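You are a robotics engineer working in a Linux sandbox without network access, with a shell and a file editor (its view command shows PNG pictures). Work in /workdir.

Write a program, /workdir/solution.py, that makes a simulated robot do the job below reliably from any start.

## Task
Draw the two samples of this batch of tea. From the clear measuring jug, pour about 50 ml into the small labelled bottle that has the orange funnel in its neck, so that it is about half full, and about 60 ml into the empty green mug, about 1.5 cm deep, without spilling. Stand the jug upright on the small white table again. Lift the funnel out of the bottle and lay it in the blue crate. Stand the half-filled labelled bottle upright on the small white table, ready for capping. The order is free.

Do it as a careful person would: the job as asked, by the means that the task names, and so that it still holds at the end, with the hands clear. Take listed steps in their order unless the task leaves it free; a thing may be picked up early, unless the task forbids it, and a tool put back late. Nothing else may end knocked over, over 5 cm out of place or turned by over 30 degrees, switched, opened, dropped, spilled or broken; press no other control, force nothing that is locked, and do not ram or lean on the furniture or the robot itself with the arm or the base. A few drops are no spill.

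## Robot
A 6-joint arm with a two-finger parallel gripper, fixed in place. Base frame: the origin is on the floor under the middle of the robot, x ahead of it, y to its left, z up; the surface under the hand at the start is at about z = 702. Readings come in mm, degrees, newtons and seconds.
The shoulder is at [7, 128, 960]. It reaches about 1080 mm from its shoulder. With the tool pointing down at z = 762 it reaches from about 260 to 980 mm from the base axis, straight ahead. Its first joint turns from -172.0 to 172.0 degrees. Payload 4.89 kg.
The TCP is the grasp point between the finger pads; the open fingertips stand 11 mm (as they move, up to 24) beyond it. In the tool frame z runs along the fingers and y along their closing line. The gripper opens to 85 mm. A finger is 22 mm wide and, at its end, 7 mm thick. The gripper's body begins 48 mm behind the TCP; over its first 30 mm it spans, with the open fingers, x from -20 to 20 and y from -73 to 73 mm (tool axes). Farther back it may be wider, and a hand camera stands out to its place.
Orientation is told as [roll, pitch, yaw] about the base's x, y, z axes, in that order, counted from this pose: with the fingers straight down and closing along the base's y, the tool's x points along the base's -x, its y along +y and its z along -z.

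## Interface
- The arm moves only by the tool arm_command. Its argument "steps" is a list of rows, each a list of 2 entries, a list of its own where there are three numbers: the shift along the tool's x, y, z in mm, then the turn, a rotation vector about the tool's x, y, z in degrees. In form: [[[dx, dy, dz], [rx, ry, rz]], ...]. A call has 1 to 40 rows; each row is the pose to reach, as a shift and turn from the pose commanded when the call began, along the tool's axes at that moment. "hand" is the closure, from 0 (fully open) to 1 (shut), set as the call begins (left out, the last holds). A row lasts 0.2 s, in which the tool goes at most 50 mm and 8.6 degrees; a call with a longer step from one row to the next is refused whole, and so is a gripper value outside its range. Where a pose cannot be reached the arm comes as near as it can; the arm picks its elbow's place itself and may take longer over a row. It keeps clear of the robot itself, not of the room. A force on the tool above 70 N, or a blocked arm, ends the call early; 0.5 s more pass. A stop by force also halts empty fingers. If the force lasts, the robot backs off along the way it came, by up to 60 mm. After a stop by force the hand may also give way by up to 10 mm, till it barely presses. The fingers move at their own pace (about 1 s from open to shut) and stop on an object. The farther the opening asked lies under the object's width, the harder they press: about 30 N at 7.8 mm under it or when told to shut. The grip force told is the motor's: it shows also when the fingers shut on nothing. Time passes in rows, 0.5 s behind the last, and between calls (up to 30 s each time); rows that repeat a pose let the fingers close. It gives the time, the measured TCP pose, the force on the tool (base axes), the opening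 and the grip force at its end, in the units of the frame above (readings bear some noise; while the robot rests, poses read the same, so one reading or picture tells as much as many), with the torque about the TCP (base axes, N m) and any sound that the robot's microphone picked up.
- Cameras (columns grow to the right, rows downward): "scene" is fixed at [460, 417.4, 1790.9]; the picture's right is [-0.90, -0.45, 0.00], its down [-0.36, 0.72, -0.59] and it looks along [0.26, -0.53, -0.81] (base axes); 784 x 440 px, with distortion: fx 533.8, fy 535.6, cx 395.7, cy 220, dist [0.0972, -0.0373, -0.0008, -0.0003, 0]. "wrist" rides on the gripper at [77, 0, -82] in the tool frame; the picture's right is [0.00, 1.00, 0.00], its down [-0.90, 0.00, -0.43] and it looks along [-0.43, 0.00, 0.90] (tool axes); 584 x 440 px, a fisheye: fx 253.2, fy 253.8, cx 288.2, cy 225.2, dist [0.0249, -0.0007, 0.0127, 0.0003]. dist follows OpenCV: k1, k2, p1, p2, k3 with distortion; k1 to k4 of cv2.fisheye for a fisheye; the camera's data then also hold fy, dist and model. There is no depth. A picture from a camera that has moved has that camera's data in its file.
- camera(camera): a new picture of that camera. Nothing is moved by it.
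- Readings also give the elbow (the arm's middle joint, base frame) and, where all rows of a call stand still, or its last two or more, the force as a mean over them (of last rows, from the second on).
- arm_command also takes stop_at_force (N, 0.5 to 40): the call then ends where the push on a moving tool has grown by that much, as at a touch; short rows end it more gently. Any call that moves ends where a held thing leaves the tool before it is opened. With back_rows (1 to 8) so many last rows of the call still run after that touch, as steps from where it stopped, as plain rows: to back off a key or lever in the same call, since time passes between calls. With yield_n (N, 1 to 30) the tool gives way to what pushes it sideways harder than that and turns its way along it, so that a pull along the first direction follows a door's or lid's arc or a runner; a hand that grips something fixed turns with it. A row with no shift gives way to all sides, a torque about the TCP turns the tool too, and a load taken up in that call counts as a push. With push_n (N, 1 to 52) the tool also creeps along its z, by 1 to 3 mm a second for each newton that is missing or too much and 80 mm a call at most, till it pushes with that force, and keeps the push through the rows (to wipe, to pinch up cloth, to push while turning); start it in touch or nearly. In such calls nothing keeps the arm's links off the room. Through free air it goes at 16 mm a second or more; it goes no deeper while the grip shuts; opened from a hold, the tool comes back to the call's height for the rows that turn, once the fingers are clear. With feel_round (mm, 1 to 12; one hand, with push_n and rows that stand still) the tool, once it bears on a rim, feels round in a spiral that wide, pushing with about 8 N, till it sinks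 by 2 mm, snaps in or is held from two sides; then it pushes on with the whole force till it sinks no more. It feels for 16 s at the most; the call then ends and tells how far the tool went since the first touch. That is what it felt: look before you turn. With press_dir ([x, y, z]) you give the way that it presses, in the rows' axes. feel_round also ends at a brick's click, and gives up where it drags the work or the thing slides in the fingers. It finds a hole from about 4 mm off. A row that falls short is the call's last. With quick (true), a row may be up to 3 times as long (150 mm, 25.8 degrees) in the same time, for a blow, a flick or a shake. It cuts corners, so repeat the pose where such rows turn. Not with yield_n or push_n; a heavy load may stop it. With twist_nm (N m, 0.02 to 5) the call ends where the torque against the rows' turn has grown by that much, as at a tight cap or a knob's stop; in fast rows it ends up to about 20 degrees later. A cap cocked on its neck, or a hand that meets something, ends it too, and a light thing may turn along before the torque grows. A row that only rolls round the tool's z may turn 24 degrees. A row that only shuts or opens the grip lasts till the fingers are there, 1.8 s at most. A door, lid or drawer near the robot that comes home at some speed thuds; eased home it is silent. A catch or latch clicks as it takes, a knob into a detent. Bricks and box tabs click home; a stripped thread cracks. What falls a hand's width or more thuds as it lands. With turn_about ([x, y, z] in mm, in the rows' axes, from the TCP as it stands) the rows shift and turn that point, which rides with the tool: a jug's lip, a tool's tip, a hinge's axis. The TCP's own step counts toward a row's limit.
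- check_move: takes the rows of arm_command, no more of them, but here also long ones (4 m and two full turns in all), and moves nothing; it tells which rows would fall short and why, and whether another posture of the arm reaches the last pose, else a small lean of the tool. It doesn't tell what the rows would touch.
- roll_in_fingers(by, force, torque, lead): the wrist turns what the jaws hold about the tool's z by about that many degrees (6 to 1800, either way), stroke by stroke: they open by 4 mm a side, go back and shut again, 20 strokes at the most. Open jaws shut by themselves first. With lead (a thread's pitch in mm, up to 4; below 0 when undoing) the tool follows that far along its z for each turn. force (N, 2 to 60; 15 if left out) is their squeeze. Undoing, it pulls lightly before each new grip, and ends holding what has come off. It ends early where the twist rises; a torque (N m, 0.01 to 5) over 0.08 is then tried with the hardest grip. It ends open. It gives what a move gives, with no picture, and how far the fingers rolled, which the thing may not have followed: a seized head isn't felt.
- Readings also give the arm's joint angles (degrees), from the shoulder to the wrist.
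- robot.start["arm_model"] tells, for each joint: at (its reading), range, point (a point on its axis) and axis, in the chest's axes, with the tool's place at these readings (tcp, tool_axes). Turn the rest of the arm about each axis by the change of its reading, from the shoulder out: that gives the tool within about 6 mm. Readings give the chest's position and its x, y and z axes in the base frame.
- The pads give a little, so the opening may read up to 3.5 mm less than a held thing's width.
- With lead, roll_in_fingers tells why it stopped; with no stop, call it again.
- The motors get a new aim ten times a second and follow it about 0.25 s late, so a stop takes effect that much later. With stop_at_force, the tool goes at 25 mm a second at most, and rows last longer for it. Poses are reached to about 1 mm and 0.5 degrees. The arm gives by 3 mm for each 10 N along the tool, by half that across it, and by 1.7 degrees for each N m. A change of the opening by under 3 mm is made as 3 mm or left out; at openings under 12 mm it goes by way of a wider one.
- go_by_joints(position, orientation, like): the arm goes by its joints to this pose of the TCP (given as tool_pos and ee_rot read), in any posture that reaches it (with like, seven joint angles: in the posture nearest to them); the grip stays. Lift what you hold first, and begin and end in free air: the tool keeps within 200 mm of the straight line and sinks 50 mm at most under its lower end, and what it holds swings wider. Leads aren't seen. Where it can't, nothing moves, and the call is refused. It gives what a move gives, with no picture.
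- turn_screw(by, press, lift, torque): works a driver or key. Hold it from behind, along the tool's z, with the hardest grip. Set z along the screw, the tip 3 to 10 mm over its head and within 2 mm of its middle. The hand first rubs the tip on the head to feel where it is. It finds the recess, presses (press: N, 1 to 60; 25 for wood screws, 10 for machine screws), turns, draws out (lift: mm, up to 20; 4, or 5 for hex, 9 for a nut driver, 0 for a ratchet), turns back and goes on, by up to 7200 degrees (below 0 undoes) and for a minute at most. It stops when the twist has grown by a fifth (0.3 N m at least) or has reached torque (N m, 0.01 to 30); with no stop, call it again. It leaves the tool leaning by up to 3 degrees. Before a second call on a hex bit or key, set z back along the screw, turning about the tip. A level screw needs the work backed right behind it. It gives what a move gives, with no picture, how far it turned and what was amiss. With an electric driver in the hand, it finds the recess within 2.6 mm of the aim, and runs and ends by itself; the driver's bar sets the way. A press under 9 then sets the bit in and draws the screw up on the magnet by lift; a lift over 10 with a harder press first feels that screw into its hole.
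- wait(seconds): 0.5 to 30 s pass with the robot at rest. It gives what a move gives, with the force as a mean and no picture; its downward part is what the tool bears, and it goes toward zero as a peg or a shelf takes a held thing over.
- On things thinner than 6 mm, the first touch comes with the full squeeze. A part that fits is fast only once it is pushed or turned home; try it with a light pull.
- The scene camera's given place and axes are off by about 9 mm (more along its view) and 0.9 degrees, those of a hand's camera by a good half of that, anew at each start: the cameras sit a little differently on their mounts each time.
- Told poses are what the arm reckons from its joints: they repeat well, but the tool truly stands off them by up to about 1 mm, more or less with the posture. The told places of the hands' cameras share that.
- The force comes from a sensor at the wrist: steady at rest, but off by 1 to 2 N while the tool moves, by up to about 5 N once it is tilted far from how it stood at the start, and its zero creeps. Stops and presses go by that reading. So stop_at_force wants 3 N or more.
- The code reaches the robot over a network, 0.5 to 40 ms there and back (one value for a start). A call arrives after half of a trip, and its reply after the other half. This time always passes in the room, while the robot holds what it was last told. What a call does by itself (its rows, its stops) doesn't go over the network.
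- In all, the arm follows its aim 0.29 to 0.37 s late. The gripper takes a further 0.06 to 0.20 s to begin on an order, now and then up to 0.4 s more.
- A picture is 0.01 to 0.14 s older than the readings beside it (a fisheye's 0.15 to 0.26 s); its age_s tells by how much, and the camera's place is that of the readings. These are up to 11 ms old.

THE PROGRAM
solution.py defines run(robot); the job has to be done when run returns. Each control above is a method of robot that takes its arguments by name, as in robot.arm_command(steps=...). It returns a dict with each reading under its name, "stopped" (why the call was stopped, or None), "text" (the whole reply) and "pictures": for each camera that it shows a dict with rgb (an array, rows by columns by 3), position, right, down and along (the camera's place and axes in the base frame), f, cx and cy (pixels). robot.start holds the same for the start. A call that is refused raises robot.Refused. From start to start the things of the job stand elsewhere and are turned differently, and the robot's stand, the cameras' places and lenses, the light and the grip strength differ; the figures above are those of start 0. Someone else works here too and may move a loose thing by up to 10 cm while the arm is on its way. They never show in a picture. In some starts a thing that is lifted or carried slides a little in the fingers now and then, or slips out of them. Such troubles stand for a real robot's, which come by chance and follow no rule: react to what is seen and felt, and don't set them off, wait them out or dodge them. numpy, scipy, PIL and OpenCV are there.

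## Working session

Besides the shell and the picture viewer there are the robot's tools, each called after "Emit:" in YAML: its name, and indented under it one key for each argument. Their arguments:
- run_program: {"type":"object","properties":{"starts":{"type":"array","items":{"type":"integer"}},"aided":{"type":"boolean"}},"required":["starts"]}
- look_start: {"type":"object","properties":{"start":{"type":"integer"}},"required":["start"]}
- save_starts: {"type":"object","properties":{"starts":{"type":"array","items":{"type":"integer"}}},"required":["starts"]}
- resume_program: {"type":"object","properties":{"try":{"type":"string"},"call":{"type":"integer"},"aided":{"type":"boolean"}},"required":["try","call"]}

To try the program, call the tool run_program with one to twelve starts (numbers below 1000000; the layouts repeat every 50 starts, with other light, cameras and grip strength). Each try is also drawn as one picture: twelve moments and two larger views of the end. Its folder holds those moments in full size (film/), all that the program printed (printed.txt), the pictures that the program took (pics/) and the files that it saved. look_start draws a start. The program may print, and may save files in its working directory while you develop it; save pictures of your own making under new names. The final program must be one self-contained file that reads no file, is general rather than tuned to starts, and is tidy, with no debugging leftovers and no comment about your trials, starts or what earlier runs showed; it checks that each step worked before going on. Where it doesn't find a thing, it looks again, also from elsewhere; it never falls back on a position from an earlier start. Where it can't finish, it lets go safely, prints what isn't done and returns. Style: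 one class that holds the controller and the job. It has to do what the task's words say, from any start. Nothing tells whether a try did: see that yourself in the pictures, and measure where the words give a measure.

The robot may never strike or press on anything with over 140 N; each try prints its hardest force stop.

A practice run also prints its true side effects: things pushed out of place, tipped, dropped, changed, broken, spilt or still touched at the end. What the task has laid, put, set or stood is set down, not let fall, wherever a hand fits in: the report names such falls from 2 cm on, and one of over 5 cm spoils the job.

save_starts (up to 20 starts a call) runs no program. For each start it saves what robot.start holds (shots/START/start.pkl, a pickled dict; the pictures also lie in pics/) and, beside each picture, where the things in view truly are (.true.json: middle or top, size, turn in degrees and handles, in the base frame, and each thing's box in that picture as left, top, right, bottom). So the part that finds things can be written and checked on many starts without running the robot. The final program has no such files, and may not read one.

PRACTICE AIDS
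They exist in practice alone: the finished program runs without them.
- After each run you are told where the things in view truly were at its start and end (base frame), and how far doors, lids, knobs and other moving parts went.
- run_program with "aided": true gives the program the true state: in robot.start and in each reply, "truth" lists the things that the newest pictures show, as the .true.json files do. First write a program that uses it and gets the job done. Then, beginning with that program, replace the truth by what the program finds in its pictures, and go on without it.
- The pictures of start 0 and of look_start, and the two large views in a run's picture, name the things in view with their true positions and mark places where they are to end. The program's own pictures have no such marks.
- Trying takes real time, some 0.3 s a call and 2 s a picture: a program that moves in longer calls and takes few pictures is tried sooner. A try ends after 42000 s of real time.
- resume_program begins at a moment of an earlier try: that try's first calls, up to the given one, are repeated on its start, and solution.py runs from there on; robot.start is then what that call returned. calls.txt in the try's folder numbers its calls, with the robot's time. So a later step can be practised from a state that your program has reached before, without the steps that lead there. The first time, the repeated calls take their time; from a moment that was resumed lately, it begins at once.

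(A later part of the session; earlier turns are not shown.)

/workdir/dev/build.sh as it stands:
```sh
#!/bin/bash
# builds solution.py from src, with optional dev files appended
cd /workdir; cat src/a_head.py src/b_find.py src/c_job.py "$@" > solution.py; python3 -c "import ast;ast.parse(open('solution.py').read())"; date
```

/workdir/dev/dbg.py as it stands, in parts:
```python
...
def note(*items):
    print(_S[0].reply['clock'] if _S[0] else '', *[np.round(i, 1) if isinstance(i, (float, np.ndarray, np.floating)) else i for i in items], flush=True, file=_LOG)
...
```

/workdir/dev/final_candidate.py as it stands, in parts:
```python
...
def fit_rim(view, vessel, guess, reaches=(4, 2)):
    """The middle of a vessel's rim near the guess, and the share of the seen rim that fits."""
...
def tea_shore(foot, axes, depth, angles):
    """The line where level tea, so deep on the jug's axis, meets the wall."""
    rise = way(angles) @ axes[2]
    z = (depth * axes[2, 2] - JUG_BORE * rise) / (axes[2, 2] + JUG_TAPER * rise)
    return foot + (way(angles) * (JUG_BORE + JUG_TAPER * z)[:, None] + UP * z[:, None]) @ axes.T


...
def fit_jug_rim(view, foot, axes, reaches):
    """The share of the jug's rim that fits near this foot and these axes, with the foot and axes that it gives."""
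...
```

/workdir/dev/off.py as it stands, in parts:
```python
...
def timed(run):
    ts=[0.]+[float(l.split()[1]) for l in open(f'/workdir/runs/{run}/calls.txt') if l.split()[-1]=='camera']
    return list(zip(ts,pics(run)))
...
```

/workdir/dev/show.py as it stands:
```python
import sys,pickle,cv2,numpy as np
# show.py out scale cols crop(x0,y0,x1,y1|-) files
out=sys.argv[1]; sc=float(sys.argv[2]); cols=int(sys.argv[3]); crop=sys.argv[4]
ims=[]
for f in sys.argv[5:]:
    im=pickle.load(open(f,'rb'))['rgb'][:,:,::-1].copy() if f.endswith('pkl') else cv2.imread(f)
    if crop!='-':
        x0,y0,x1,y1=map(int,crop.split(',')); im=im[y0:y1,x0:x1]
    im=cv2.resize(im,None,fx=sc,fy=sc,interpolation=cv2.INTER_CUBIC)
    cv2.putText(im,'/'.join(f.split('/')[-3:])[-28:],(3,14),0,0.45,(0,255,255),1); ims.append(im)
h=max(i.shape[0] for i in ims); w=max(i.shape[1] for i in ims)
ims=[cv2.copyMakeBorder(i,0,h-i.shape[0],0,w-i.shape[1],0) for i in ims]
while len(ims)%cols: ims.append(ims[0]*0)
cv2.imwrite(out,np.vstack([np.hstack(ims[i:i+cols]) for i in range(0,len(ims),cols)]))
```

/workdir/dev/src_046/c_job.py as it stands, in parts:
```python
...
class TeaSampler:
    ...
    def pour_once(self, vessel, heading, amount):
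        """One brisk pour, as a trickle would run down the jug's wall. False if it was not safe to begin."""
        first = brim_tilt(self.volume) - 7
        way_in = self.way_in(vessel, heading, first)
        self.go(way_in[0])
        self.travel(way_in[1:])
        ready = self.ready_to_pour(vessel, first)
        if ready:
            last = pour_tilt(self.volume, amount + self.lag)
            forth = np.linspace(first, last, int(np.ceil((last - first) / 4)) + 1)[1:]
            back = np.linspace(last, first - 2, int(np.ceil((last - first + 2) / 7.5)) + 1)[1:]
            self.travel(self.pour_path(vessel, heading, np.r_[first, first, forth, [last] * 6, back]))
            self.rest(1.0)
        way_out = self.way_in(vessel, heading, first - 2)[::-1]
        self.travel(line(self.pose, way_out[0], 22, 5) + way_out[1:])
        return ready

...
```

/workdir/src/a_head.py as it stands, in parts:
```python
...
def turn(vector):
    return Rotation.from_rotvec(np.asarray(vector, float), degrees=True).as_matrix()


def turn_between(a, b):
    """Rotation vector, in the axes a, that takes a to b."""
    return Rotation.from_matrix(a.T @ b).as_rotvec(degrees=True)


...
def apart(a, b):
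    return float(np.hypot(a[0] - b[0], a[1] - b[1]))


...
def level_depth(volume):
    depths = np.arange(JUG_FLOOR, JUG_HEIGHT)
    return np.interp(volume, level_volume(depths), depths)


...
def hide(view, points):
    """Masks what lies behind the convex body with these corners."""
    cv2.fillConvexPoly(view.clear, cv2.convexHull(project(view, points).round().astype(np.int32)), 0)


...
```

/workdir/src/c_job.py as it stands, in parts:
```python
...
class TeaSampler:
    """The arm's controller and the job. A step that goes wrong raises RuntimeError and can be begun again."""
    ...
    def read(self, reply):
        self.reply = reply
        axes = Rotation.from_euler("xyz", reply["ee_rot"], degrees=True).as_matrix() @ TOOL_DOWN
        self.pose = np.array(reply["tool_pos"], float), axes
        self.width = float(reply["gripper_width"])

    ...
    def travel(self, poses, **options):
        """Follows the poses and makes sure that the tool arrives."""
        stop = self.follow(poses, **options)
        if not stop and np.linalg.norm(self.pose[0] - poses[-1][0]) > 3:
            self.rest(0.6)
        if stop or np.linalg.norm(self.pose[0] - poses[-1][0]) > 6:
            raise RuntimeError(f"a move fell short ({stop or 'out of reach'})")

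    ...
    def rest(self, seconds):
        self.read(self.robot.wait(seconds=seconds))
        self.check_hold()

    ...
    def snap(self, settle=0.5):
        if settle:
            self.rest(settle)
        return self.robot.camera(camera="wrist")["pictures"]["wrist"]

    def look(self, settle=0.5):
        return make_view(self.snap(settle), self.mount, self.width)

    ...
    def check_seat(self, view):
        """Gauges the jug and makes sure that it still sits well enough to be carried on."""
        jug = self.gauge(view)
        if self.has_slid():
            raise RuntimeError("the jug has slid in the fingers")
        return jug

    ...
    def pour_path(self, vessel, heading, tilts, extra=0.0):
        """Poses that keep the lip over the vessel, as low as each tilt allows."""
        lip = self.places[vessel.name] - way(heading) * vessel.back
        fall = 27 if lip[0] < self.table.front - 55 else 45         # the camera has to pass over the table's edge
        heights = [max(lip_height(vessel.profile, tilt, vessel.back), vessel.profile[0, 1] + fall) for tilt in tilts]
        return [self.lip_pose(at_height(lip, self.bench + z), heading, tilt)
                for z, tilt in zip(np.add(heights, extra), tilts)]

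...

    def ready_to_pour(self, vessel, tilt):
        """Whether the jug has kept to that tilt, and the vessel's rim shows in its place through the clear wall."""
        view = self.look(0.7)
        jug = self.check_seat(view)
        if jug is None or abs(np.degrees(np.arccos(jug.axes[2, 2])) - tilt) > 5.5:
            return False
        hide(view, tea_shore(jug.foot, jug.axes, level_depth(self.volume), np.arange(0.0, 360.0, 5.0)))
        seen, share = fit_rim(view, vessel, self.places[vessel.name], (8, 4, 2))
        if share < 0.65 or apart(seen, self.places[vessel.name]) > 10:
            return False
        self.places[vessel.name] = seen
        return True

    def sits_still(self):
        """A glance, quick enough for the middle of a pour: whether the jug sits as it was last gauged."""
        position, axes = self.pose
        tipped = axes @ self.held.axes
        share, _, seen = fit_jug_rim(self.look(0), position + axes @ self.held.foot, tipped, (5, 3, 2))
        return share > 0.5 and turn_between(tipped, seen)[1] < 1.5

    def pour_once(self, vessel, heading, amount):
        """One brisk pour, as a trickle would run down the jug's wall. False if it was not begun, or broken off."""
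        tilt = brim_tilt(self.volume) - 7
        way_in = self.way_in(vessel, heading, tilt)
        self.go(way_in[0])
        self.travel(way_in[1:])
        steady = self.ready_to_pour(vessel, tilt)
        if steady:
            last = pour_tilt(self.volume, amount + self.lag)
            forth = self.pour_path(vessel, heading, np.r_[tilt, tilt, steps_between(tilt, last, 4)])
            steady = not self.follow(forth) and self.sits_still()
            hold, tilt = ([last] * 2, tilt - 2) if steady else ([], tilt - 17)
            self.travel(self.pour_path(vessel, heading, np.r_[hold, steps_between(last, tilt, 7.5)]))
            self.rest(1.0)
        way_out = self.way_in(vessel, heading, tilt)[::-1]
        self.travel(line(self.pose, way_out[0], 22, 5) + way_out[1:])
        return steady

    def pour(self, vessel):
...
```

Emit:
run_program:
  starts: [9001,9421,9734,10013,10136]
  aided: false

```text
start 9001: the program ran to its end; ended at 225 s after 142 calls; force stops 0; side effects: none; picture: runs/049_start9001/film.png
truly, at the start (base frame, mm): measuring jug middle [907.0, 81.0, 1009.0], turned 10.0 degrees; labelled sample bottle middle [570.0, -100.0, 756.0], turned -90.0 degrees; tasting mug middle [349.0, -39.0, 749.0], turned 109.0 degrees; white lap table top [965.0, -100.0, 949.0], turned -90.0 degrees; small orange funnel middle [570.0, -100.0, 815.0], turned -90.0 degrees; crate top [526.0, -325.0, 714.0], turned -86.0 degrees
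truly, at the end (base frame, mm): measuring jug middle [908.0, 82.0, 1009.0], turned 11.0 degrees; labelled sample bottle middle [865.0, -291.0, 1003.0], turned -103.0 degrees; tasting mug middle [349.0, -39.0, 749.0], turned 109.0 degrees; white lap table top [965.0, -100.0, 949.0], turned -90.0 degrees; small orange funnel middle [492.0, -353.0, 735.0], turned -45.0 degrees; crate top [526.0, -325.0, 714.0], turned -86.0 degrees
truly, parts that move: left table leg turns from 0 (shut) to 99 (open) degrees: -0 at the start, -0 to -0 on the way, -0 at the end
Poured 127 ml into the mug.
Poured 70 ml into the funnel.
Not done: keep to the measure for the mug; keep to the measure for the funnel.

start 9421: the program ran to its end; ended at 419 s after 268 calls; force stops 0; side effects: spilled 7 ml or g; something was spilt; picture: runs/049_start9421/film.png
truly, at the start (base frame, mm): measuring jug middle [957.0, 131.0, 1009.0], turned 10.0 degrees; labelled sample bottle middle [620.0, -50.0, 756.0], turned -90.0 degrees; tasting mug middle [452.0, -37.0, 749.0], turned 84.0 degrees; white lap table top [1015.0, -50.0, 949.0], turned -90.0 degrees; small orange funnel middle [620.0, -50.0, 815.0], turned -90.0 degrees; crate top [462.0, -313.0, 714.0], turned -19.0 degrees
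truly, at the end (base frame, mm): measuring jug middle [953.0, 124.0, 1009.0], turned 17.0 degrees; labelled sample bottle middle [912.0, -227.0, 1003.0], turned -136.0 degrees; tasting mug middle [452.0, -37.0, 749.0], turned 84.0 degrees; small orange funnel middle [429.0, -346.0, 735.0], turned -40.0 degrees; crate top [462.0, -313.0, 714.0], turned -19.0 degrees
truly, parts that move: right table leg turns from 0 (shut) to 99 (open) degrees: -0 at the start, -0 to -0 on the way, -0 at the end; left table leg turns from 0 (shut) to 99 (open) degrees: -0 at the start, -0 to -0 on the way, -0 at the end
Trouble: the jug has slid in the fingers.
Trouble: the jug slid in the fingers as it was lifted.
Trouble: the jug has slid in the fingers.
Poured 122 ml into the mug.
Poured 67 ml into the funnel.
Not done: keep to the measure for the mug; keep to the measure for the funnel.

start 9734: the program ran to its end; ended at 411 s after 246 calls; force stops 0; side effects: spilled 30 ml or g; something was spilt; picture: runs/049_start9734/film.png
truly, at the start (base frame, mm): measuring jug middle [907.0, 181.0, 1009.0], turned 10.0 degrees; labelled sample bottle middle [570.0, 0.0, 756.0], turned -90.0 degrees; tasting mug middle [620.0, 147.0, 749.0], turned -141.0 degrees; white lap table top [965.0, 0.0, 949.0], turned -90.0 degrees; small orange funnel middle [570.0, 0.0, 815.0], turned -90.0 degrees; crate top [408.0, -340.0, 714.0], turned -53.0 degrees
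truly, at the end (base frame, mm): measuring jug middle [909.0, 181.0, 1009.0], turned 10.0 degrees; labelled sample bottle middle [575.0, 7.0, 756.0], turned -89.0 degrees; tasting mug middle [620.0, 147.0, 749.0], turned -141.0 degrees; white lap table top [965.0, 0.0, 949.0], turned -90.0 degrees; small orange funnel middle [556.0, 66.0, 723.0], turned 172.0 degrees; crate top [408.0, -340.0, 714.0], turned -53.0 degrees
truly, parts that move: left table leg turns from 0 (shut) to 99 (open) degrees: -0 at the start, -0 to -0 on the way, -0 at the end; phone side button slides from 0 (shut) to 1 (open) mm: -0 at the start, -0 to -0 on the way, -0 at the end
Poured 95 ml into the mug.
Trouble: the funnel and the tea did not both show with the jug in hand.
Trouble: the mug, the funnel and the crate were not all found.
Trouble: the mug, the funnel and the crate were not all found.
Trouble: the mug, the funnel and the crate were not all found.
Trouble: the mug, the funnel and the crate were not all found.
Not done: keep to the measure for the mug; pour the bottle's sample; stand the jug on the white table; lay the funnel in the crate; stand the bottle on the white table.

start 10013: the program ran to its end; ended at 416 s after 258 calls; force stops 0; side effects: spilled 36 ml or g; something was spilt; picture: runs/049_start10013/film.png
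truly, at the start (base frame, mm): measuring jug middle [907.0, 81.0, 1009.0], turned 10.0 degrees; labelled sample bottle middle [570.0, -100.0, 756.0], turned -90.0 degrees; tasting mug middle [382.0, 0.0, 749.0], turned 85.0 degrees; white lap table top [965.0, -100.0, 949.0], turned -90.0 degrees; small orange funnel middle [570.0, -100.0, 815.0], turned -90.0 degrees; crate top [374.0, -508.0, 714.0], turned 74.0 degrees
truly, at the end (base frame, mm): measuring jug middle [909.0, 81.0, 1009.0], turned 10.0 degrees; labelled sample bottle middle [567.0, -101.0, 756.0], turned -87.0 degrees; tasting mug middle [382.0, 0.0, 749.0], turned 85.0 degrees; white lap table top [965.0, -100.0, 949.0], turned -90.0 degrees; small orange funnel middle [543.0, 159.0, 723.0], turned -14.0 degrees; crate top [374.0, -508.0, 714.0], turned 74.0 degrees
truly, parts that move: phone side button slides from 0 (shut) to 1 (open) mm: -0 at the start, -0 to -0 on the way, -0 at the end; left table leg turns from 0 (shut) to 99 (open) degrees: -0 at the start, -0 to -0 on the way, -0 at the end
Poured 96 ml into the mug.
Trouble: the funnel and the tea did not both show with the jug in hand.
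Trouble: the mug, the funnel and the crate were not all found.
Trouble: the mug, the funnel and the crate were not all found.
Trouble: the mug, the funnel and the crate were not all found.
Trouble: the mug, the funnel and the crate were not all found.
Not done: keep to the measure for the mug; pour the bottle's sample; stand the jug on the white table; lay the funnel in the crate; stand the bottle on the white table.

start 10136: the program ran to its end; ended at 233 s after 150 calls; force stops 0; side effects: none; picture: runs/049_start10136/film.png
truly, at the start (base frame, mm): measuring jug middle [957.0, 81.0, 1009.0], turned 10.0 degrees; labelled sample bottle middle [620.0, -100.0, 756.0], turned -90.0 degrees; tasting mug middle [825.0, 91.0, 749.0], turned -45.0 degrees; white lap table top [1015.0, -100.0, 949.0], turned -90.0 degrees; small orange funnel middle [620.0, -100.0, 815.0], turned -90.0 degrees; crate top [594.0, -545.0, 714.0], turned -5.0 degrees
truly, at the end (base frame, mm): measuring jug middle [959.0, 82.0, 1009.0], turned 10.0 degrees; labelled sample bottle middle [912.0, -275.0, 1003.0], turned -138.0 degrees; tasting mug middle [825.0, 91.0, 749.0], turned -45.0 degrees; small orange funnel middle [567.0, -576.0, 735.0], turned -27.0 degrees; crate top [594.0, -545.0, 714.0], turned -5.0 degrees
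truly, parts that move: left table leg turns from 0 (shut) to 99 (open) degrees: -0 at the start, -0 to -0 on the way, -0 at the end; phone side button slides from 0 (shut) to 1 (open) mm: -0 at the start, -0 to -0 on the way, -0 at the end; right table leg turns from 0 (shut) to 99 (open) degrees: -0 at the start, -0 to -0 on the way, -0 at the end
Poured 76 ml into the mug.
Poured 87 ml into the funnel.
Not done: keep to the measure for the funnel.
```

```bash
cd /workdir && for r in runs/049_*; do echo == $r; grep -E "FAKE|glance|last|pour|held|sight |off " $r/log.txt | cut -c1-170 | head -24; done
```

```text
== runs/049_start10013
38.9   held [-0.8 -0.4  2.5] [-0.2  0.6 -0. ] 372.6
65.6 sight mug 369.0 [380.7 -17.3] [ 570.9 -100.3]
74.1   FAKE slip mug 5
74.1   last 50.5
76.5   glance False share 85.8 turn [-0.   4.6  0. ] rim [ 2.1  0.2 -5.6] tilt 50.6 clock 76.5 76.5 ms 36
82.7 pour mug False head 57.4 amount 62.0 lag 0.0
88.1   held [ 2.2 -0.1 -5.7] [0.1 5.  0. ] 272.8
88.1 sight mug 272.8 [381.4 -17.9] [ 570.9 -100.3]
98.1 sight funnel 272.9 [381.4 -17.9] [570.5 -99.9]
108.0   FAKE slip funnel 8
108.0   last 57.7
110.3   glance False share 35.0 turn [3.8 2.7 0. ] rim [ 0.5 -4.2 -1.9] tilt 57.9 clock 110.3 110.3 ms 42
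116.8 pour funnel False head 29.1 amount 52.0 lag 0.0
121.5   held [ 2.9 -0.1 -9.4] [ 0.   7.9 -0. ] 183.3
== runs/049_start10136
49.6   held [-1.  -0.5  3. ] [-0.1  0.4 -0. ] 372.7
66.2 sight mug 369.1 [813.2 101.6] [ 621.  -102.3]
74.4   FAKE slip mug 3
74.4   last 50.5
76.8   glance False share 91.7 turn [-0.1  2.9  0. ] rim [ 1.2  0.3 -3.4] tilt 50.3 clock 76.8 76.8 ms 31
83.0 pour mug False head 22.6 amount 62.0 lag 0.0
87.5   held [  3.7   0.5 -10. ] [ 0.3  7.2 -0. ] 293.6
87.5 sight mug 293.6 [813.8 102.2] [ 621.  -102.3]
94.5 sight funnel 294.0 [814.9 104.5] [ 621.5 -101.9]
104.1   FAKE slip funnel 5
104.1   last 55.8
106.3   glance False share 90.0 turn [-0.2  5.  -0. ] rim [ 1.4  0.1 -5.9] tilt 56.0 clock 106.3 106.3 ms 37
112.5 pour funnel False head 31.2 amount 52.0 lag 0.0
117.2   held [  3.9  -0.2 -15.7] [-0.  11.2  0. ] 206.6
117.2 sight funnel 206.6 [812.6 105. ] [618.6 -98.6]
== runs/049_start9001
55.8 sight mug 368.5 [354.8 -54.9] [569.6 -99.6]
64.2   held [ 2.2 -0.5 -4.9] [0.1 3.4 0. ] 354.0
64.2   FAKE slip mug 8
64.2   last 50.6
66.5   glance False share 33.3 turn [ 1.  -5.4  0. ] rim [ 1.8 -0.2 -3.4] tilt 50.5 clock 66.5 66.5 ms 42
73.0 pour mug False head 58.1 amount 62.0 lag 0.0
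78.1   held [ 3.  -0.1 -9.6] [ 0.1  8.  -0. ] 241.4
78.1 sight mug 241.4 [355.1 -55.1] [569.6 -99.6]
88.2 sight funnel 243.5 [355.1 -54.9] [570.8 -99.4]
101.1   FAKE slip funnel 3
101.1   last 60.2
103.2   glance False share 94.2 turn [-0.1  3.2 -0. ] rim [ 1.  -0.  -3.6] tilt 60.1 clock 103.2 103.2 ms 35
109.8 pour funnel False head 9.2 amount 52.0 lag 0.0
114.2   held [ 4.7 -0.4 -7.6] [0.1 3.8 0. ] 173.9
114.2 sight funnel 173.9 [355.1 -54.9] [572.7 -99. ]
== runs/049_start9421
52.7 sight mug 368.4 [449.6 -55.5] [618.8 -50.5]
65.8   held [  4.9  -0.3 -16.1] [-0.1 10.7  0. ] 329.9
70.7 pour mug False head 137.1 amount 62.0 lag 0.0
75.5 sight mug 351.6 [449.9 -53.6] [618.8 -50.5]
87.5   held [ 0.9  0.5 -6.5] [ 0.1  4.2 -0. ] 330.1
87.5   FAKE slip mug 8
87.5   last 49.8
89.8   glance False share 24.2 turn [-3.4 -6.1 -0. ] rim [ 1.1  1.  -6.6] tilt 49.4 clock 89.8 89.8 ms 50
96.5 pour mug False head 27.4 amount 45.2 lag 0.0
101.5   held [  4.1  -0.  -12.5] [0.1 8.8 0. ] 248.4
106.3   held [ 1.1  0.5 -4.3] [-0.1  2.7 -0. ] 247.9
159.9   held [  2.9  -0.8 -18.1] [-0.8  6.   0.1] 253.7
198.0   held [  2.4   0.4 -55.5] [ 0.7 21.4 -0.1] 243.7
270.0 sight mug 246.8 [449.5 -55.6] [618.9 -50.5]
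281.9 sight funnel 246.7 [450.6 -54.6] [619.2 -50.4]
290.6   FAKE slip funnel 3
290.6   last 59.9
292.9   glance False share 86.7 turn [-0.   2.9  0. ] rim [ 1.2 -0.  -3.9] tilt 59.8 clock 292.9 292.9 ms 32
299.6 pour funnel False head 56.2 amount 52.0 lag 0.0
304.3   held [ 1.9 -0.4 -3.6] [ 0.2  3.1 -0. ] 179.2
304.3 sight funnel 179.2 [450.6 -54.6] [621.  -50.2]
310.7   held [ 0.7  0.2 -3. ] [-0.3  1.6  0. ] 178.0
== runs/049_start9734
62.2 sight mug 368.5 [633.8 157.9] [570.    0.1]
72.7   FAKE slip mug 5
72.7   last 50.6
75.2   glance False share 90.8 turn [0.1 5.  0. ] rim [ 1.5  0.  -6.1] tilt 50.6 clock 75.2 75.2 ms 36
81.7 pour mug False head 117.5 amount 62.0 lag 0.0
86.9   held [ 1.5  0.2 -5.8] [-0.1  5.  -0. ] 273.8
86.9 sight mug 273.8 [634.4 159.7] [570.    0.1]
91.8 sight funnel 273.1 [634.  159.6] [570.3   0.9]
104.5   FAKE slip funnel 8
104.5   last 57.7
106.7   glance False share 24.2 turn [10.5  2.1  0. ] rim [ 1.  -5.7  0.4] tilt 57.7 clock 106.7 106.7 ms 43
113.3 pour funnel False head 40.0 amount 52.0 lag 0.0
118.1   held [ 3.2  0.3 -9.5] [-0.1  8.1 -0. ] 159.5
```

```bash
cd /workdir/dev && python3 - <<'E'
from off import *
out=[]
for run,t0 in (('049_start9734',104),('049_start10013',107.5)):
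    fs=[(t,f) for t,f in timed(run) if t>=t0][:3]; print(fs); out+=[f for _,f in fs]
import subprocess; subprocess.run(['python3','show.py','/tmp/a.png','0.8','3','-']+out)
E
```

```text
[(104.5, '/workdir/runs/049_start9734/pics/086_wrist.png'), (106.8, '/workdir/runs/049_start9734/pics/088_wrist.png'), (118.1, '/workdir/runs/049_start9734/pics/097_wrist.png')]
[(108.1, '/workdir/runs/049_start10013/pics/094_wrist.png'), (110.3, '/workdir/runs/049_start10013/pics/096_wrist.png'), (121.6, '/workdir/runs/049_start10013/pics/105_wrist.png')]
```

View /tmp/a.png

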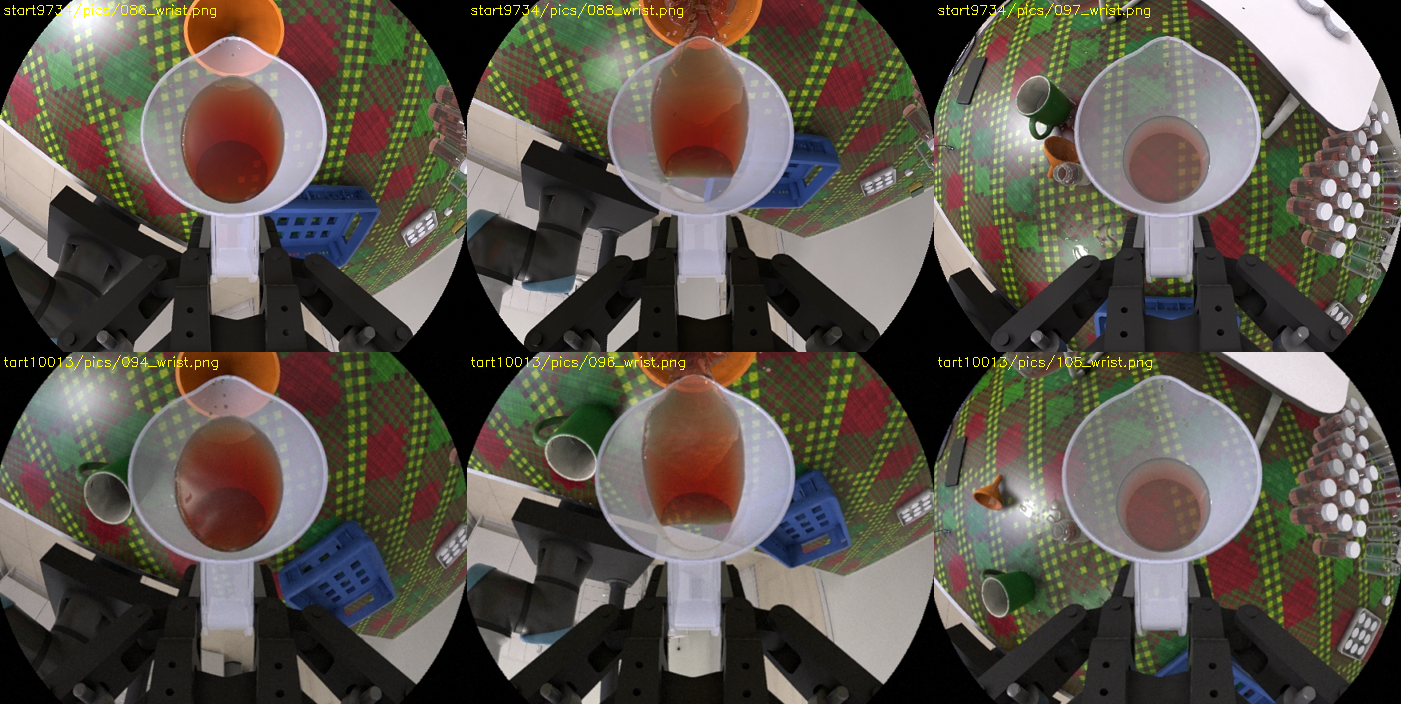

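```bash
cd /workdir && cp dev/src_046/*.py src/ && python3 - <<'E'
p='src/c_job.py'; s=open(p).read()
def rep(a,b):
    global s
    assert s.count(a)==1,a
    s=s.replace(a,b)
a=s.index('    def ready_to_pour(self'); b=s.index('    def pour_once(self')
s=s[:a]+'''    def sits_still(self):
        """A glance, much quicker than gauging: whether the jug sits in the fingers as it was last gauged."""
        position, axes = self.pose
        tipped = axes @ self.held.axes
        share, _, seen = fit_jug_rim(self.look(0), position + axes @ self.held.foot, tipped, (5, 3, 2))
        return share > 0.5 and abs(turn_between(tipped, seen)[1]) < 1.2

    def line_up(self, vessel, heading, tilt):
        """Lowers the lip to the vessel, which shows through the clear wall. False if it or the jug is out of place."""
        for _ in range(3):
            view = self.look(0.7)
            jug = self.check_seat(view)
            if jug is None or abs(np.degrees(np.arccos(jug.axes[2, 2])) - tilt) > 5.5:
                return False
            hide(view, tea_shore(jug.foot, jug.axes, level_depth(self.volume), np.arange(0.0, 360.0, 5.0)))
            seen, share = fit_rim(view, vessel, self.places[vessel.name], (8, 4, 2))
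            if share < 0.65 or apart(seen, self.places[vessel.name]) > 10:
                return False
            self.places[vessel.name] = seen
            self.travel(self.pour_path(vessel, heading, [tilt] * 2))
            if self.sits_still():
                return True
        return False

'''+s[b:]
rep('ready = self.ready_to_pour(vessel, first)','ready = self.line_up(vessel, heading, first)')
rep('np.r_[first, first, forth, [last] * 6, back]','np.r_[forth, [last] * 6, back]')
rep('''        self.rest(settle)
        return self.robot.camera''','''        if settle:
            self.rest(settle)
        return self.robot.camera''')
open(p,'w').write(s)
E
cat > dev/x_slip.py <<'E'

_sst = TeaSampler.sits_still; _n = [0]
def _sst2(self):
    _n[0] += 1
    if _n[0] % 2:
        s = [2, 3, 4.5][(int(abs(self.places['mug'][1]) / 50) + _n[0] // 2) % 3]
        R = turn(self.held.axes[:, 1] * -s); self.held.foot, self.held.axes = R @ self.held.foot, R @ self.held.axes
        note('  FAKE slip', s)
    return _sst(self)
TeaSampler.sits_still = _sst2
E
dev/build.sh dev/dbg.py dev/x_slip.py; awk 'length>120' src/*.py
```

```text
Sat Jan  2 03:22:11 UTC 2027
```

Emit:
run_program:
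  starts: [9001,9421,9734,10013,10136,9210]
  aided: false

```text
start 9001: the program ran to its end; ended at 237 s after 156 calls; force stops 0; side effects: none; picture: runs/050_start9001/film.png
truly, at the start (base frame, mm): measuring jug middle [907.0, 81.0, 1009.0], turned 10.0 degrees; labelled sample bottle middle [570.0, -100.0, 756.0], turned -90.0 degrees; tasting mug middle [349.0, -39.0, 749.0], turned 109.0 degrees; white lap table top [965.0, -100.0, 949.0], turned -90.0 degrees; small orange funnel middle [570.0, -100.0, 815.0], turned -90.0 degrees; crate top [526.0, -325.0, 714.0], turned -86.0 degrees
truly, at the end (base frame, mm): measuring jug middle [909.0, 82.0, 1009.0], turned 9.0 degrees; labelled sample bottle middle [862.0, -283.0, 1003.0], turned -107.0 degrees; tasting mug middle [349.0, -39.0, 749.0], turned 109.0 degrees; white lap table top [965.0, -100.0, 949.0], turned -90.0 degrees; small orange funnel middle [492.0, -342.0, 735.0], turned -59.0 degrees; crate top [526.0, -325.0, 714.0], turned -86.0 degrees
truly, parts that move: right table leg turns from 0 (shut) to 99 (open) degrees: -0 at the start, -0 to -0 on the way, -0 at the end; left table leg turns from 0 (shut) to 99 (open) degrees: -0 at the start, -0 to -0 on the way, -0 at the end
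Poured 64 ml into the mug.
Poured 53 ml into the funnel.
The job is done.

start 9421: the program ran to its end; ended at 239 s after 149 calls; force stops 0; side effects: none; picture: runs/050_start9421/film.png
truly, at the start (base frame, mm): measuring jug middle [957.0, 131.0, 1009.0], turned 10.0 degrees; labelled sample bottle middle [620.0, -50.0, 756.0], turned -90.0 degrees; tasting mug middle [452.0, -37.0, 749.0], turned 84.0 degrees; white lap table top [1015.0, -50.0, 949.0], turned -90.0 degrees; small orange funnel middle [620.0, -50.0, 815.0], turned -90.0 degrees; crate top [462.0, -313.0, 714.0], turned -19.0 degrees
truly, at the end (base frame, mm): measuring jug middle [959.0, 131.0, 1009.0], turned 10.0 degrees; labelled sample bottle middle [916.0, -237.0, 1003.0], turned -157.0 degrees; tasting mug middle [452.0, -37.0, 749.0], turned 85.0 degrees; white lap table top [1015.0, -50.0, 949.0], turned -90.0 degrees; small orange funnel middle [426.0, -344.0, 735.0], turned -46.0 degrees; crate top [462.0, -313.0, 714.0], turned -19.0 degrees
truly, parts that move: right table leg turns from 0 (shut) to 99 (open) degrees: -0 at the start, -0 to -0 on the way, -0 at the end; left table leg turns from 0 (shut) to 99 (open) degrees: -0 at the start, -0 to -0 on the way, -0 at the end
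Poured 63 ml into the mug.
Poured 51 ml into the funnel.
The job is done.

start 9734: the program ran to its end; ended at 240 s after 150 calls; force stops 0; side effects: none; picture: runs/050_start9734/film.png
truly, at the start (base frame, mm): measuring jug middle [907.0, 181.0, 1009.0], turned 10.0 degrees; labelled sample bottle middle [570.0, 0.0, 756.0], turned -90.0 degrees; tasting mug middle [620.0, 147.0, 749.0], turned -141.0 degrees; white lap table top [965.0, 0.0, 949.0], turned -90.0 degrees; small orange funnel middle [570.0, 0.0, 815.0], turned -90.0 degrees; crate top [408.0, -340.0, 714.0], turned -53.0 degrees
truly, at the end (base frame, mm): measuring jug middle [909.0, 182.0, 1009.0], turned 10.0 degrees; labelled sample bottle middle [864.0, -183.0, 1003.0], turned -138.0 degrees; tasting mug middle [620.0, 147.0, 749.0], turned -141.0 degrees; white lap table top [965.0, 0.0, 949.0], turned -90.0 degrees; small orange funnel middle [383.0, -375.0, 735.0], turned -15.0 degrees; crate top [408.0, -340.0, 714.0], turned -53.0 degrees
truly, parts that move: left table leg turns from 0 (shut) to 99 (open) degrees: -0 at the start, -0 to -0 on the way, -0 at the end; right table leg turns from 0 (shut) to 99 (open) degrees: -0 at the start, -0 to -0 on the way, -0 at the end
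Poured 59 ml into the mug.
Poured 50 ml into the funnel.
The job is done.

start 10013: the program ran to its end; ended at 238 s after 158 calls; force stops 0; side effects: none; picture: runs/050_start10013/film.png
truly, at the start (base frame, mm): measuring jug middle [907.0, 81.0, 1009.0], turned 10.0 degrees; labelled sample bottle middle [570.0, -100.0, 756.0], turned -90.0 degrees; tasting mug middle [382.0, 0.0, 749.0], turned 85.0 degrees; white lap table top [965.0, -100.0, 949.0], turned -90.0 degrees; small orange funnel middle [570.0, -100.0, 815.0], turned -90.0 degrees; crate top [374.0, -508.0, 714.0], turned 74.0 degrees
truly, at the end (base frame, mm): measuring jug middle [909.0, 81.0, 1009.0], turned 10.0 degrees; labelled sample bottle middle [864.0, -290.0, 1003.0], turned -133.0 degrees; tasting mug middle [382.0, 0.0, 749.0], turned 85.0 degrees; white lap table top [965.0, -100.0, 949.0], turned -90.0 degrees; small orange funnel middle [345.0, -473.0, 735.0], turned -122.0 degrees; crate top [374.0, -508.0, 714.0], turned 74.0 degrees
truly, parts that move: right table leg turns from 0 (shut) to 99 (open) degrees: -0 at the start, -0 to -0 on the way, -0 at the end; left table leg turns from 0 (shut) to 99 (open) degrees: -0 at the start, -0 to -0 on the way, -0 at the end
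Poured 61 ml into the mug.
Poured 54 ml into the funnel.
The job is done.

start 10136: the program ran to its end; ended at 240 s after 153 calls; force stops 0; side effects: none; picture: runs/050_start10136/film.png
truly, at the start (base frame, mm): measuring jug middle [957.0, 81.0, 1009.0], turned 10.0 degrees; labelled sample bottle middle [620.0, -100.0, 756.0], turned -90.0 degrees; tasting mug middle [825.0, 91.0, 749.0], turned -45.0 degrees; white lap table top [1015.0, -100.0, 949.0], turned -90.0 degrees; small orange funnel middle [620.0, -100.0, 815.0], turned -90.0 degrees; crate top [594.0, -545.0, 714.0], turned -5.0 degrees
truly, at the end (base frame, mm): measuring jug middle [959.0, 82.0, 1009.0], turned 10.0 degrees; labelled sample bottle middle [916.0, -288.0, 1003.0], turned -134.0 degrees; tasting mug middle [825.0, 91.0, 749.0], turned -45.0 degrees; small orange funnel middle [560.0, -571.0, 735.0], turned -32.0 degrees; crate top [594.0, -545.0, 714.0], turned -5.0 degrees
truly, parts that move: left table leg turns from 0 (shut) to 99 (open) degrees: -0 at the start, -0 to -0 on the way, -0 at the end; phone side button slides from 0 (shut) to 1 (open) mm: -0 at the start, -0 to -0 on the way, -0 at the end; right table leg turns from 0 (shut) to 99 (open) degrees: -0 at the start, -0 to -0 on the way, -0 at the end
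Poured 64 ml into the mug.
Poured 52 ml into the funnel.
The job is done.

start 9210: the program ran to its end; ended at 245 s after 165 calls; force stops 0; side effects: none; picture: runs/050_start9210/film.png
truly, at the start (base frame, mm): measuring jug middle [907.0, 131.0, 1009.0], turned 10.0 degrees; labelled sample bottle middle [570.0, -50.0, 756.0], turned -90.0 degrees; tasting mug middle [403.0, 71.0, 749.0], turned 124.0 degrees; white lap table top [965.0, -50.0, 949.0], turned -90.0 degrees; small orange funnel middle [570.0, -50.0, 815.0], turned -90.0 degrees; crate top [565.0, -410.0, 714.0], turned 50.0 degrees
truly, at the end (base frame, mm): measuring jug middle [909.0, 131.0, 1009.0], turned 11.0 degrees; labelled sample bottle middle [866.0, -238.0, 1003.0], turned -135.0 degrees; tasting mug middle [403.0, 71.0, 749.0], turned 124.0 degrees; white lap table top [965.0, -50.0, 949.0], turned -90.0 degrees; small orange funnel middle [540.0, -379.0, 735.0], turned -147.0 degrees
truly, parts that move: right table leg turns from 0 (shut) to 99 (open) degrees: -0 at the start, -0 to -0 on the way, -0 at the end
Poured 60 ml into the mug.
Poured 49 ml into the funnel.
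The job is done.
```

```bash
cd /workdir && for r in runs/050_*; do echo == $r; grep -E "FAKE|glance|pour |held" $r/log.txt | cut -c1-120 | head -16; done
```

```text
== runs/050_start10013
75.8   FAKE slip 2
75.8   glance False share 91.7 turn [ 0.1  2.  -0. ] rim [ 0.9 -0.3 -2.5] tilt 31.3 clock 75.8 75.8 ms 29
77.0   held [ 1.  -0.3 -2.3] [-0.  2.  0.] 354.8
78.5   glance True share 91.7 turn [0. 0. 0.] rim [ 0.1  0.3 -0.2] tilt 33.1 clock 78.5 78.5 ms 28
87.1 pour mug True head 57.4 amount 62.0 lag 0.0
113.6   FAKE slip 3
113.6   glance False share 91.7 turn [-0.   3.1  0. ] rim [ 1.5 -0.5 -3.4] tilt 36.1 clock 113.6 113.6 ms 30
114.9   held [ 1.5 -0.5 -3.4] [-0.   3.1 -0. ] 293.0
116.3   glance True share 91.7 turn [-0.  0.  0.] rim [-0.1  0.3  0.1] tilt 39.2 clock 116.3 116.3 ms 28
125.2 pour funnel True head 29.1 amount 52.0 lag 0.5
== runs/050_start10136
50.8   held [-0.5 -0.5  3.2] [-0.2  0.6 -0. ] 372.5
61.1   held [ 2.5  0.1 -5.2] [ 0.1  3.7 -0. ] 370.6
77.2   FAKE slip 4.5
77.2   glance False share 90.8 turn [ 0.   4.5 -0. ] rim [ 1.2 -0.1 -5.2] tilt 28.3 clock 77.2 77.2 ms 36
78.5   held [ 1.2 -0.1 -5.2] [-0.   4.5  0. ] 354.5
79.9   glance True share 91.7 turn [-0. -0.  0.] rim [-0.   0.1  0.1] tilt 33.0 clock 79.9 79.9 ms 26
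88.5 pour mug True head 22.6 amount 62.0 lag 0.0
93.1   held [ 2.7  0.  -5.3] [0.3 3.7 0. ] 304.8
111.0   FAKE slip 2
111.0   glance False share 88.3 turn [ 0.  2. -0.] rim [ 0.7 -0.4 -2.4] tilt 37.8 clock 111.0 111.0 ms 26
112.3   held [ 0.6 -0.3 -2.4] [-0.  2. -0.] 288.2
113.6   glance True share 88.3 turn [-0. -0.  0.] rim [ 0.1  0.6 -0. ] tilt 39.4 clock 113.6 113.6 ms 27
122.4 pour funnel True head 31.2 amount 52.0 lag -1.0
== runs/050_start9001
44.2   held [ 1.9 -0.4 -5.4] [0.5 2.8 0. ] 371.6
51.3   held [ 1.8 -0.2 -4.3] [ 0.1  2.7 -0. ] 368.8
65.9   FAKE slip 3
65.9   glance False share 89.2 turn [ 0.  3. -0.] rim [ 1.1  0.2 -3.4] tilt 29.9 clock 65.9 65.9 ms 31
67.2   held [ 1.2  0.2 -3.3] [0. 3. 0.] None
68.5   glance True share 89.2 turn [ 0. -0.  0.] rim [-0.  0. -0.] tilt 33.0 clock 68.5 68.5 ms 25
77.2 pour mug True head 58.1 amount 62.0 lag 0.0
92.6   held [ 1.3  0.1 -3.5] [0.  3.1 0. ] 306.3
106.6   FAKE slip 4.5
106.6   glance False share 84.2 turn [ 0.   4.4 -0. ] rim [ 1.1  0.5 -4.8] tilt 35.0 clock 106.6 106.6 ms 31
107.9   held [ 1.2  0.5 -5. ] [ 0.   4.5 -0. ] 291.7
109.3   glance True share 85.0 turn [-0.  -0.1  0. ] rim [ 0.  -0.4 -0.3] tilt 39.6 clock 109.3 109.3 ms 27
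118.1 pour funnel True head 9.2 amount 52.0 lag -0.9
== runs/050_start9210
38.7   held [ 0.9 -0.3  2.9] [-0.2  0.8 -0. ] 372.3
43.5   held [  3.6   0.3 -10.9] [0.3 6.  0. ] 370.1
73.8   FAKE slip 3
73.8   glance False share 86.7 turn [-0.  3. -0.] rim [ 1.2 -0.3 -3.4] tilt 30.1 clock 73.8 73.8 ms 28
75.1   held [ 1.2 -0.3 -3.5] [-0.   3.1  0. ] 354.3
76.5   glance True share 86.7 turn [ 0.1 -0.1  0. ] rim [-0.2  0.1 -0. ] tilt 32.9 clock 76.5 76.5 ms 27
85.0 pour mug True head 62.3 amount 62.0 lag 0.0
90.5   held [ 2.6 -0.1 -7.4] [ 0.1  4.4 -0. ] 307.8
103.2   held [0.1 0.1 0. ] [-0.5 -0.5 -0. ] None
116.9   FAKE slip 4.5
116.9   glance False share 85.0 turn [ 0.   4.6 -0. ] rim [ 1.6  0.1 -5.2] tilt 34.9 clock 116.9 116.9 ms 30
118.1   held [ 1.6  0.1 -5.1] [ 0.   4.5 -0. ] 287.6
119.5   glance True share 85.0 turn [ 0.  0. -0.] rim [ 0.   0.1 -0.5] tilt 39.5 clock 119.5 119.5 ms 27
128.2 pour funnel True head 34.4 amount 52.0 lag 0.8
== runs/050_start9421
53.6   held [ 1.  -0.5 -2.6] [0.3 1.6 0. ] 368.1
68.3   FAKE slip 3
68.3   glance False share 90.8 turn [-0.   2.9  0. ] rim [ 1.5  0.3 -3.5] tilt 30.0 clock 68.3 68.3 ms 33
69.6   held [ 1.4  0.3 -3.5] [ 0.  3. -0.] 356.5
71.1   glance True share 90.8 turn [0. 0. 0.] rim [-0.  -0.1 -0. ] tilt 33.0 clock 71.1 71.1 ms 24
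79.8 pour mug True head 137.1 amount 62.0 lag 0.0
102.1   FAKE slip 4.5
102.1   glance False share 87.5 turn [0.  4.6 0. ] rim [ 1.8  0.1 -4.9] tilt 35.1 clock 102.1 102.1 ms 29
103.4   held [ 1.7  0.1 -4.7] [-0.1  4.5  0. ] 286.2
104.8   glance True share 88.3 turn [ 0. -0.  0.] rim [ 0.1  0.3 -0.2] tilt 39.5 clock 104.8 104.8 ms 25
113.8 pour funnel True head 56.2 amount 52.0 lag -0.4
118.4   held [  7.5  -0.  -15.3] [0.2 5.6 0. ] 252.5
125.3   held [ 0.1  0.1 -2.8] [-0.2  2.3  0. ] 253.8
== runs/050_start9734
74.5   FAKE slip 2
74.5   glance False share 90.0 turn [0.1 1.9 0. ] rim [ 0.7  0.1 -2.2] tilt 31.2 clock 74.5 74.5 ms 30
75.8   held [ 0.9  0.1 -2.2] [ 0.1  1.8 -0. ] 357.2
77.2   glance True share 90.0 turn [-0.   0.1 -0. ] rim [-0.1 -0.4  0.1] tilt 33.1 clock 77.2 77.2 ms 26
86.0 pour mug True head 117.5 amount 62.0 lag 0.0
109.8   FAKE slip 3
109.8   glance False share 90.8 turn [ 0.  3. -0.] rim [ 1.3 -0.1 -3.7] tilt 36.6 clock 109.8 109.8 ms 29
111.0   held [ 1.3 -0.1 -3.7] [0. 3. 0.] 293.0
112.5   glance True share 90.8 turn [-0. -0.  0.] rim [-0.  -0.1  0.2] tilt 39.3 clock 112.5 112.5 ms 25
121.4 pour funnel True head 40.1 amount 52.0 lag 1.1
```

```bash
cd /workdir && dev/build.sh && rm -rf dev/src_051 && cp -r src dev/src_051 && cp solution.py dev/final_candidate.py
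python3 - <<'E'
import ast,re
s=open('/workdir/solution.py').read(); t=ast.parse(s)
names=[n.name for n in ast.walk(t) if isinstance(n,(ast.FunctionDef,ast.ClassDef))]
for n in t.body:
    if isinstance(n,ast.Assign): names+=[x.id for tg in n.targets for x in ast.walk(tg) if isinstance(x,ast.Name)]
    if isinstance(n,(ast.Import,ast.ImportFrom)): names+=[a.asname or a.name for a in n.names]
print('unused:',[n for n in names if len(re.findall(r'\b%s\b'%n,s))<2 and n!='__init__'])
print('long:',[i for i,l in enumerate(s.split('\n'),1) if len(l)>120]); print('classes:',[n.name for n in t.body if isinstance(n,ast.ClassDef)])
print('suspicious:',re.findall(r'.*(?:open\(|truth|FAKE|note\(|pickle|imwrite|trial|start \d).*',s)); print(len(s.split('\n')),'lines')
E
ls -d runs/*start1[1-9][0-9][0-9][0-9] 2>/dev/null
```

```text
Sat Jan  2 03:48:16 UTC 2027
unused: []
long: []
classes: ['TeaSampler']
suspicious: []
1467 lines
```

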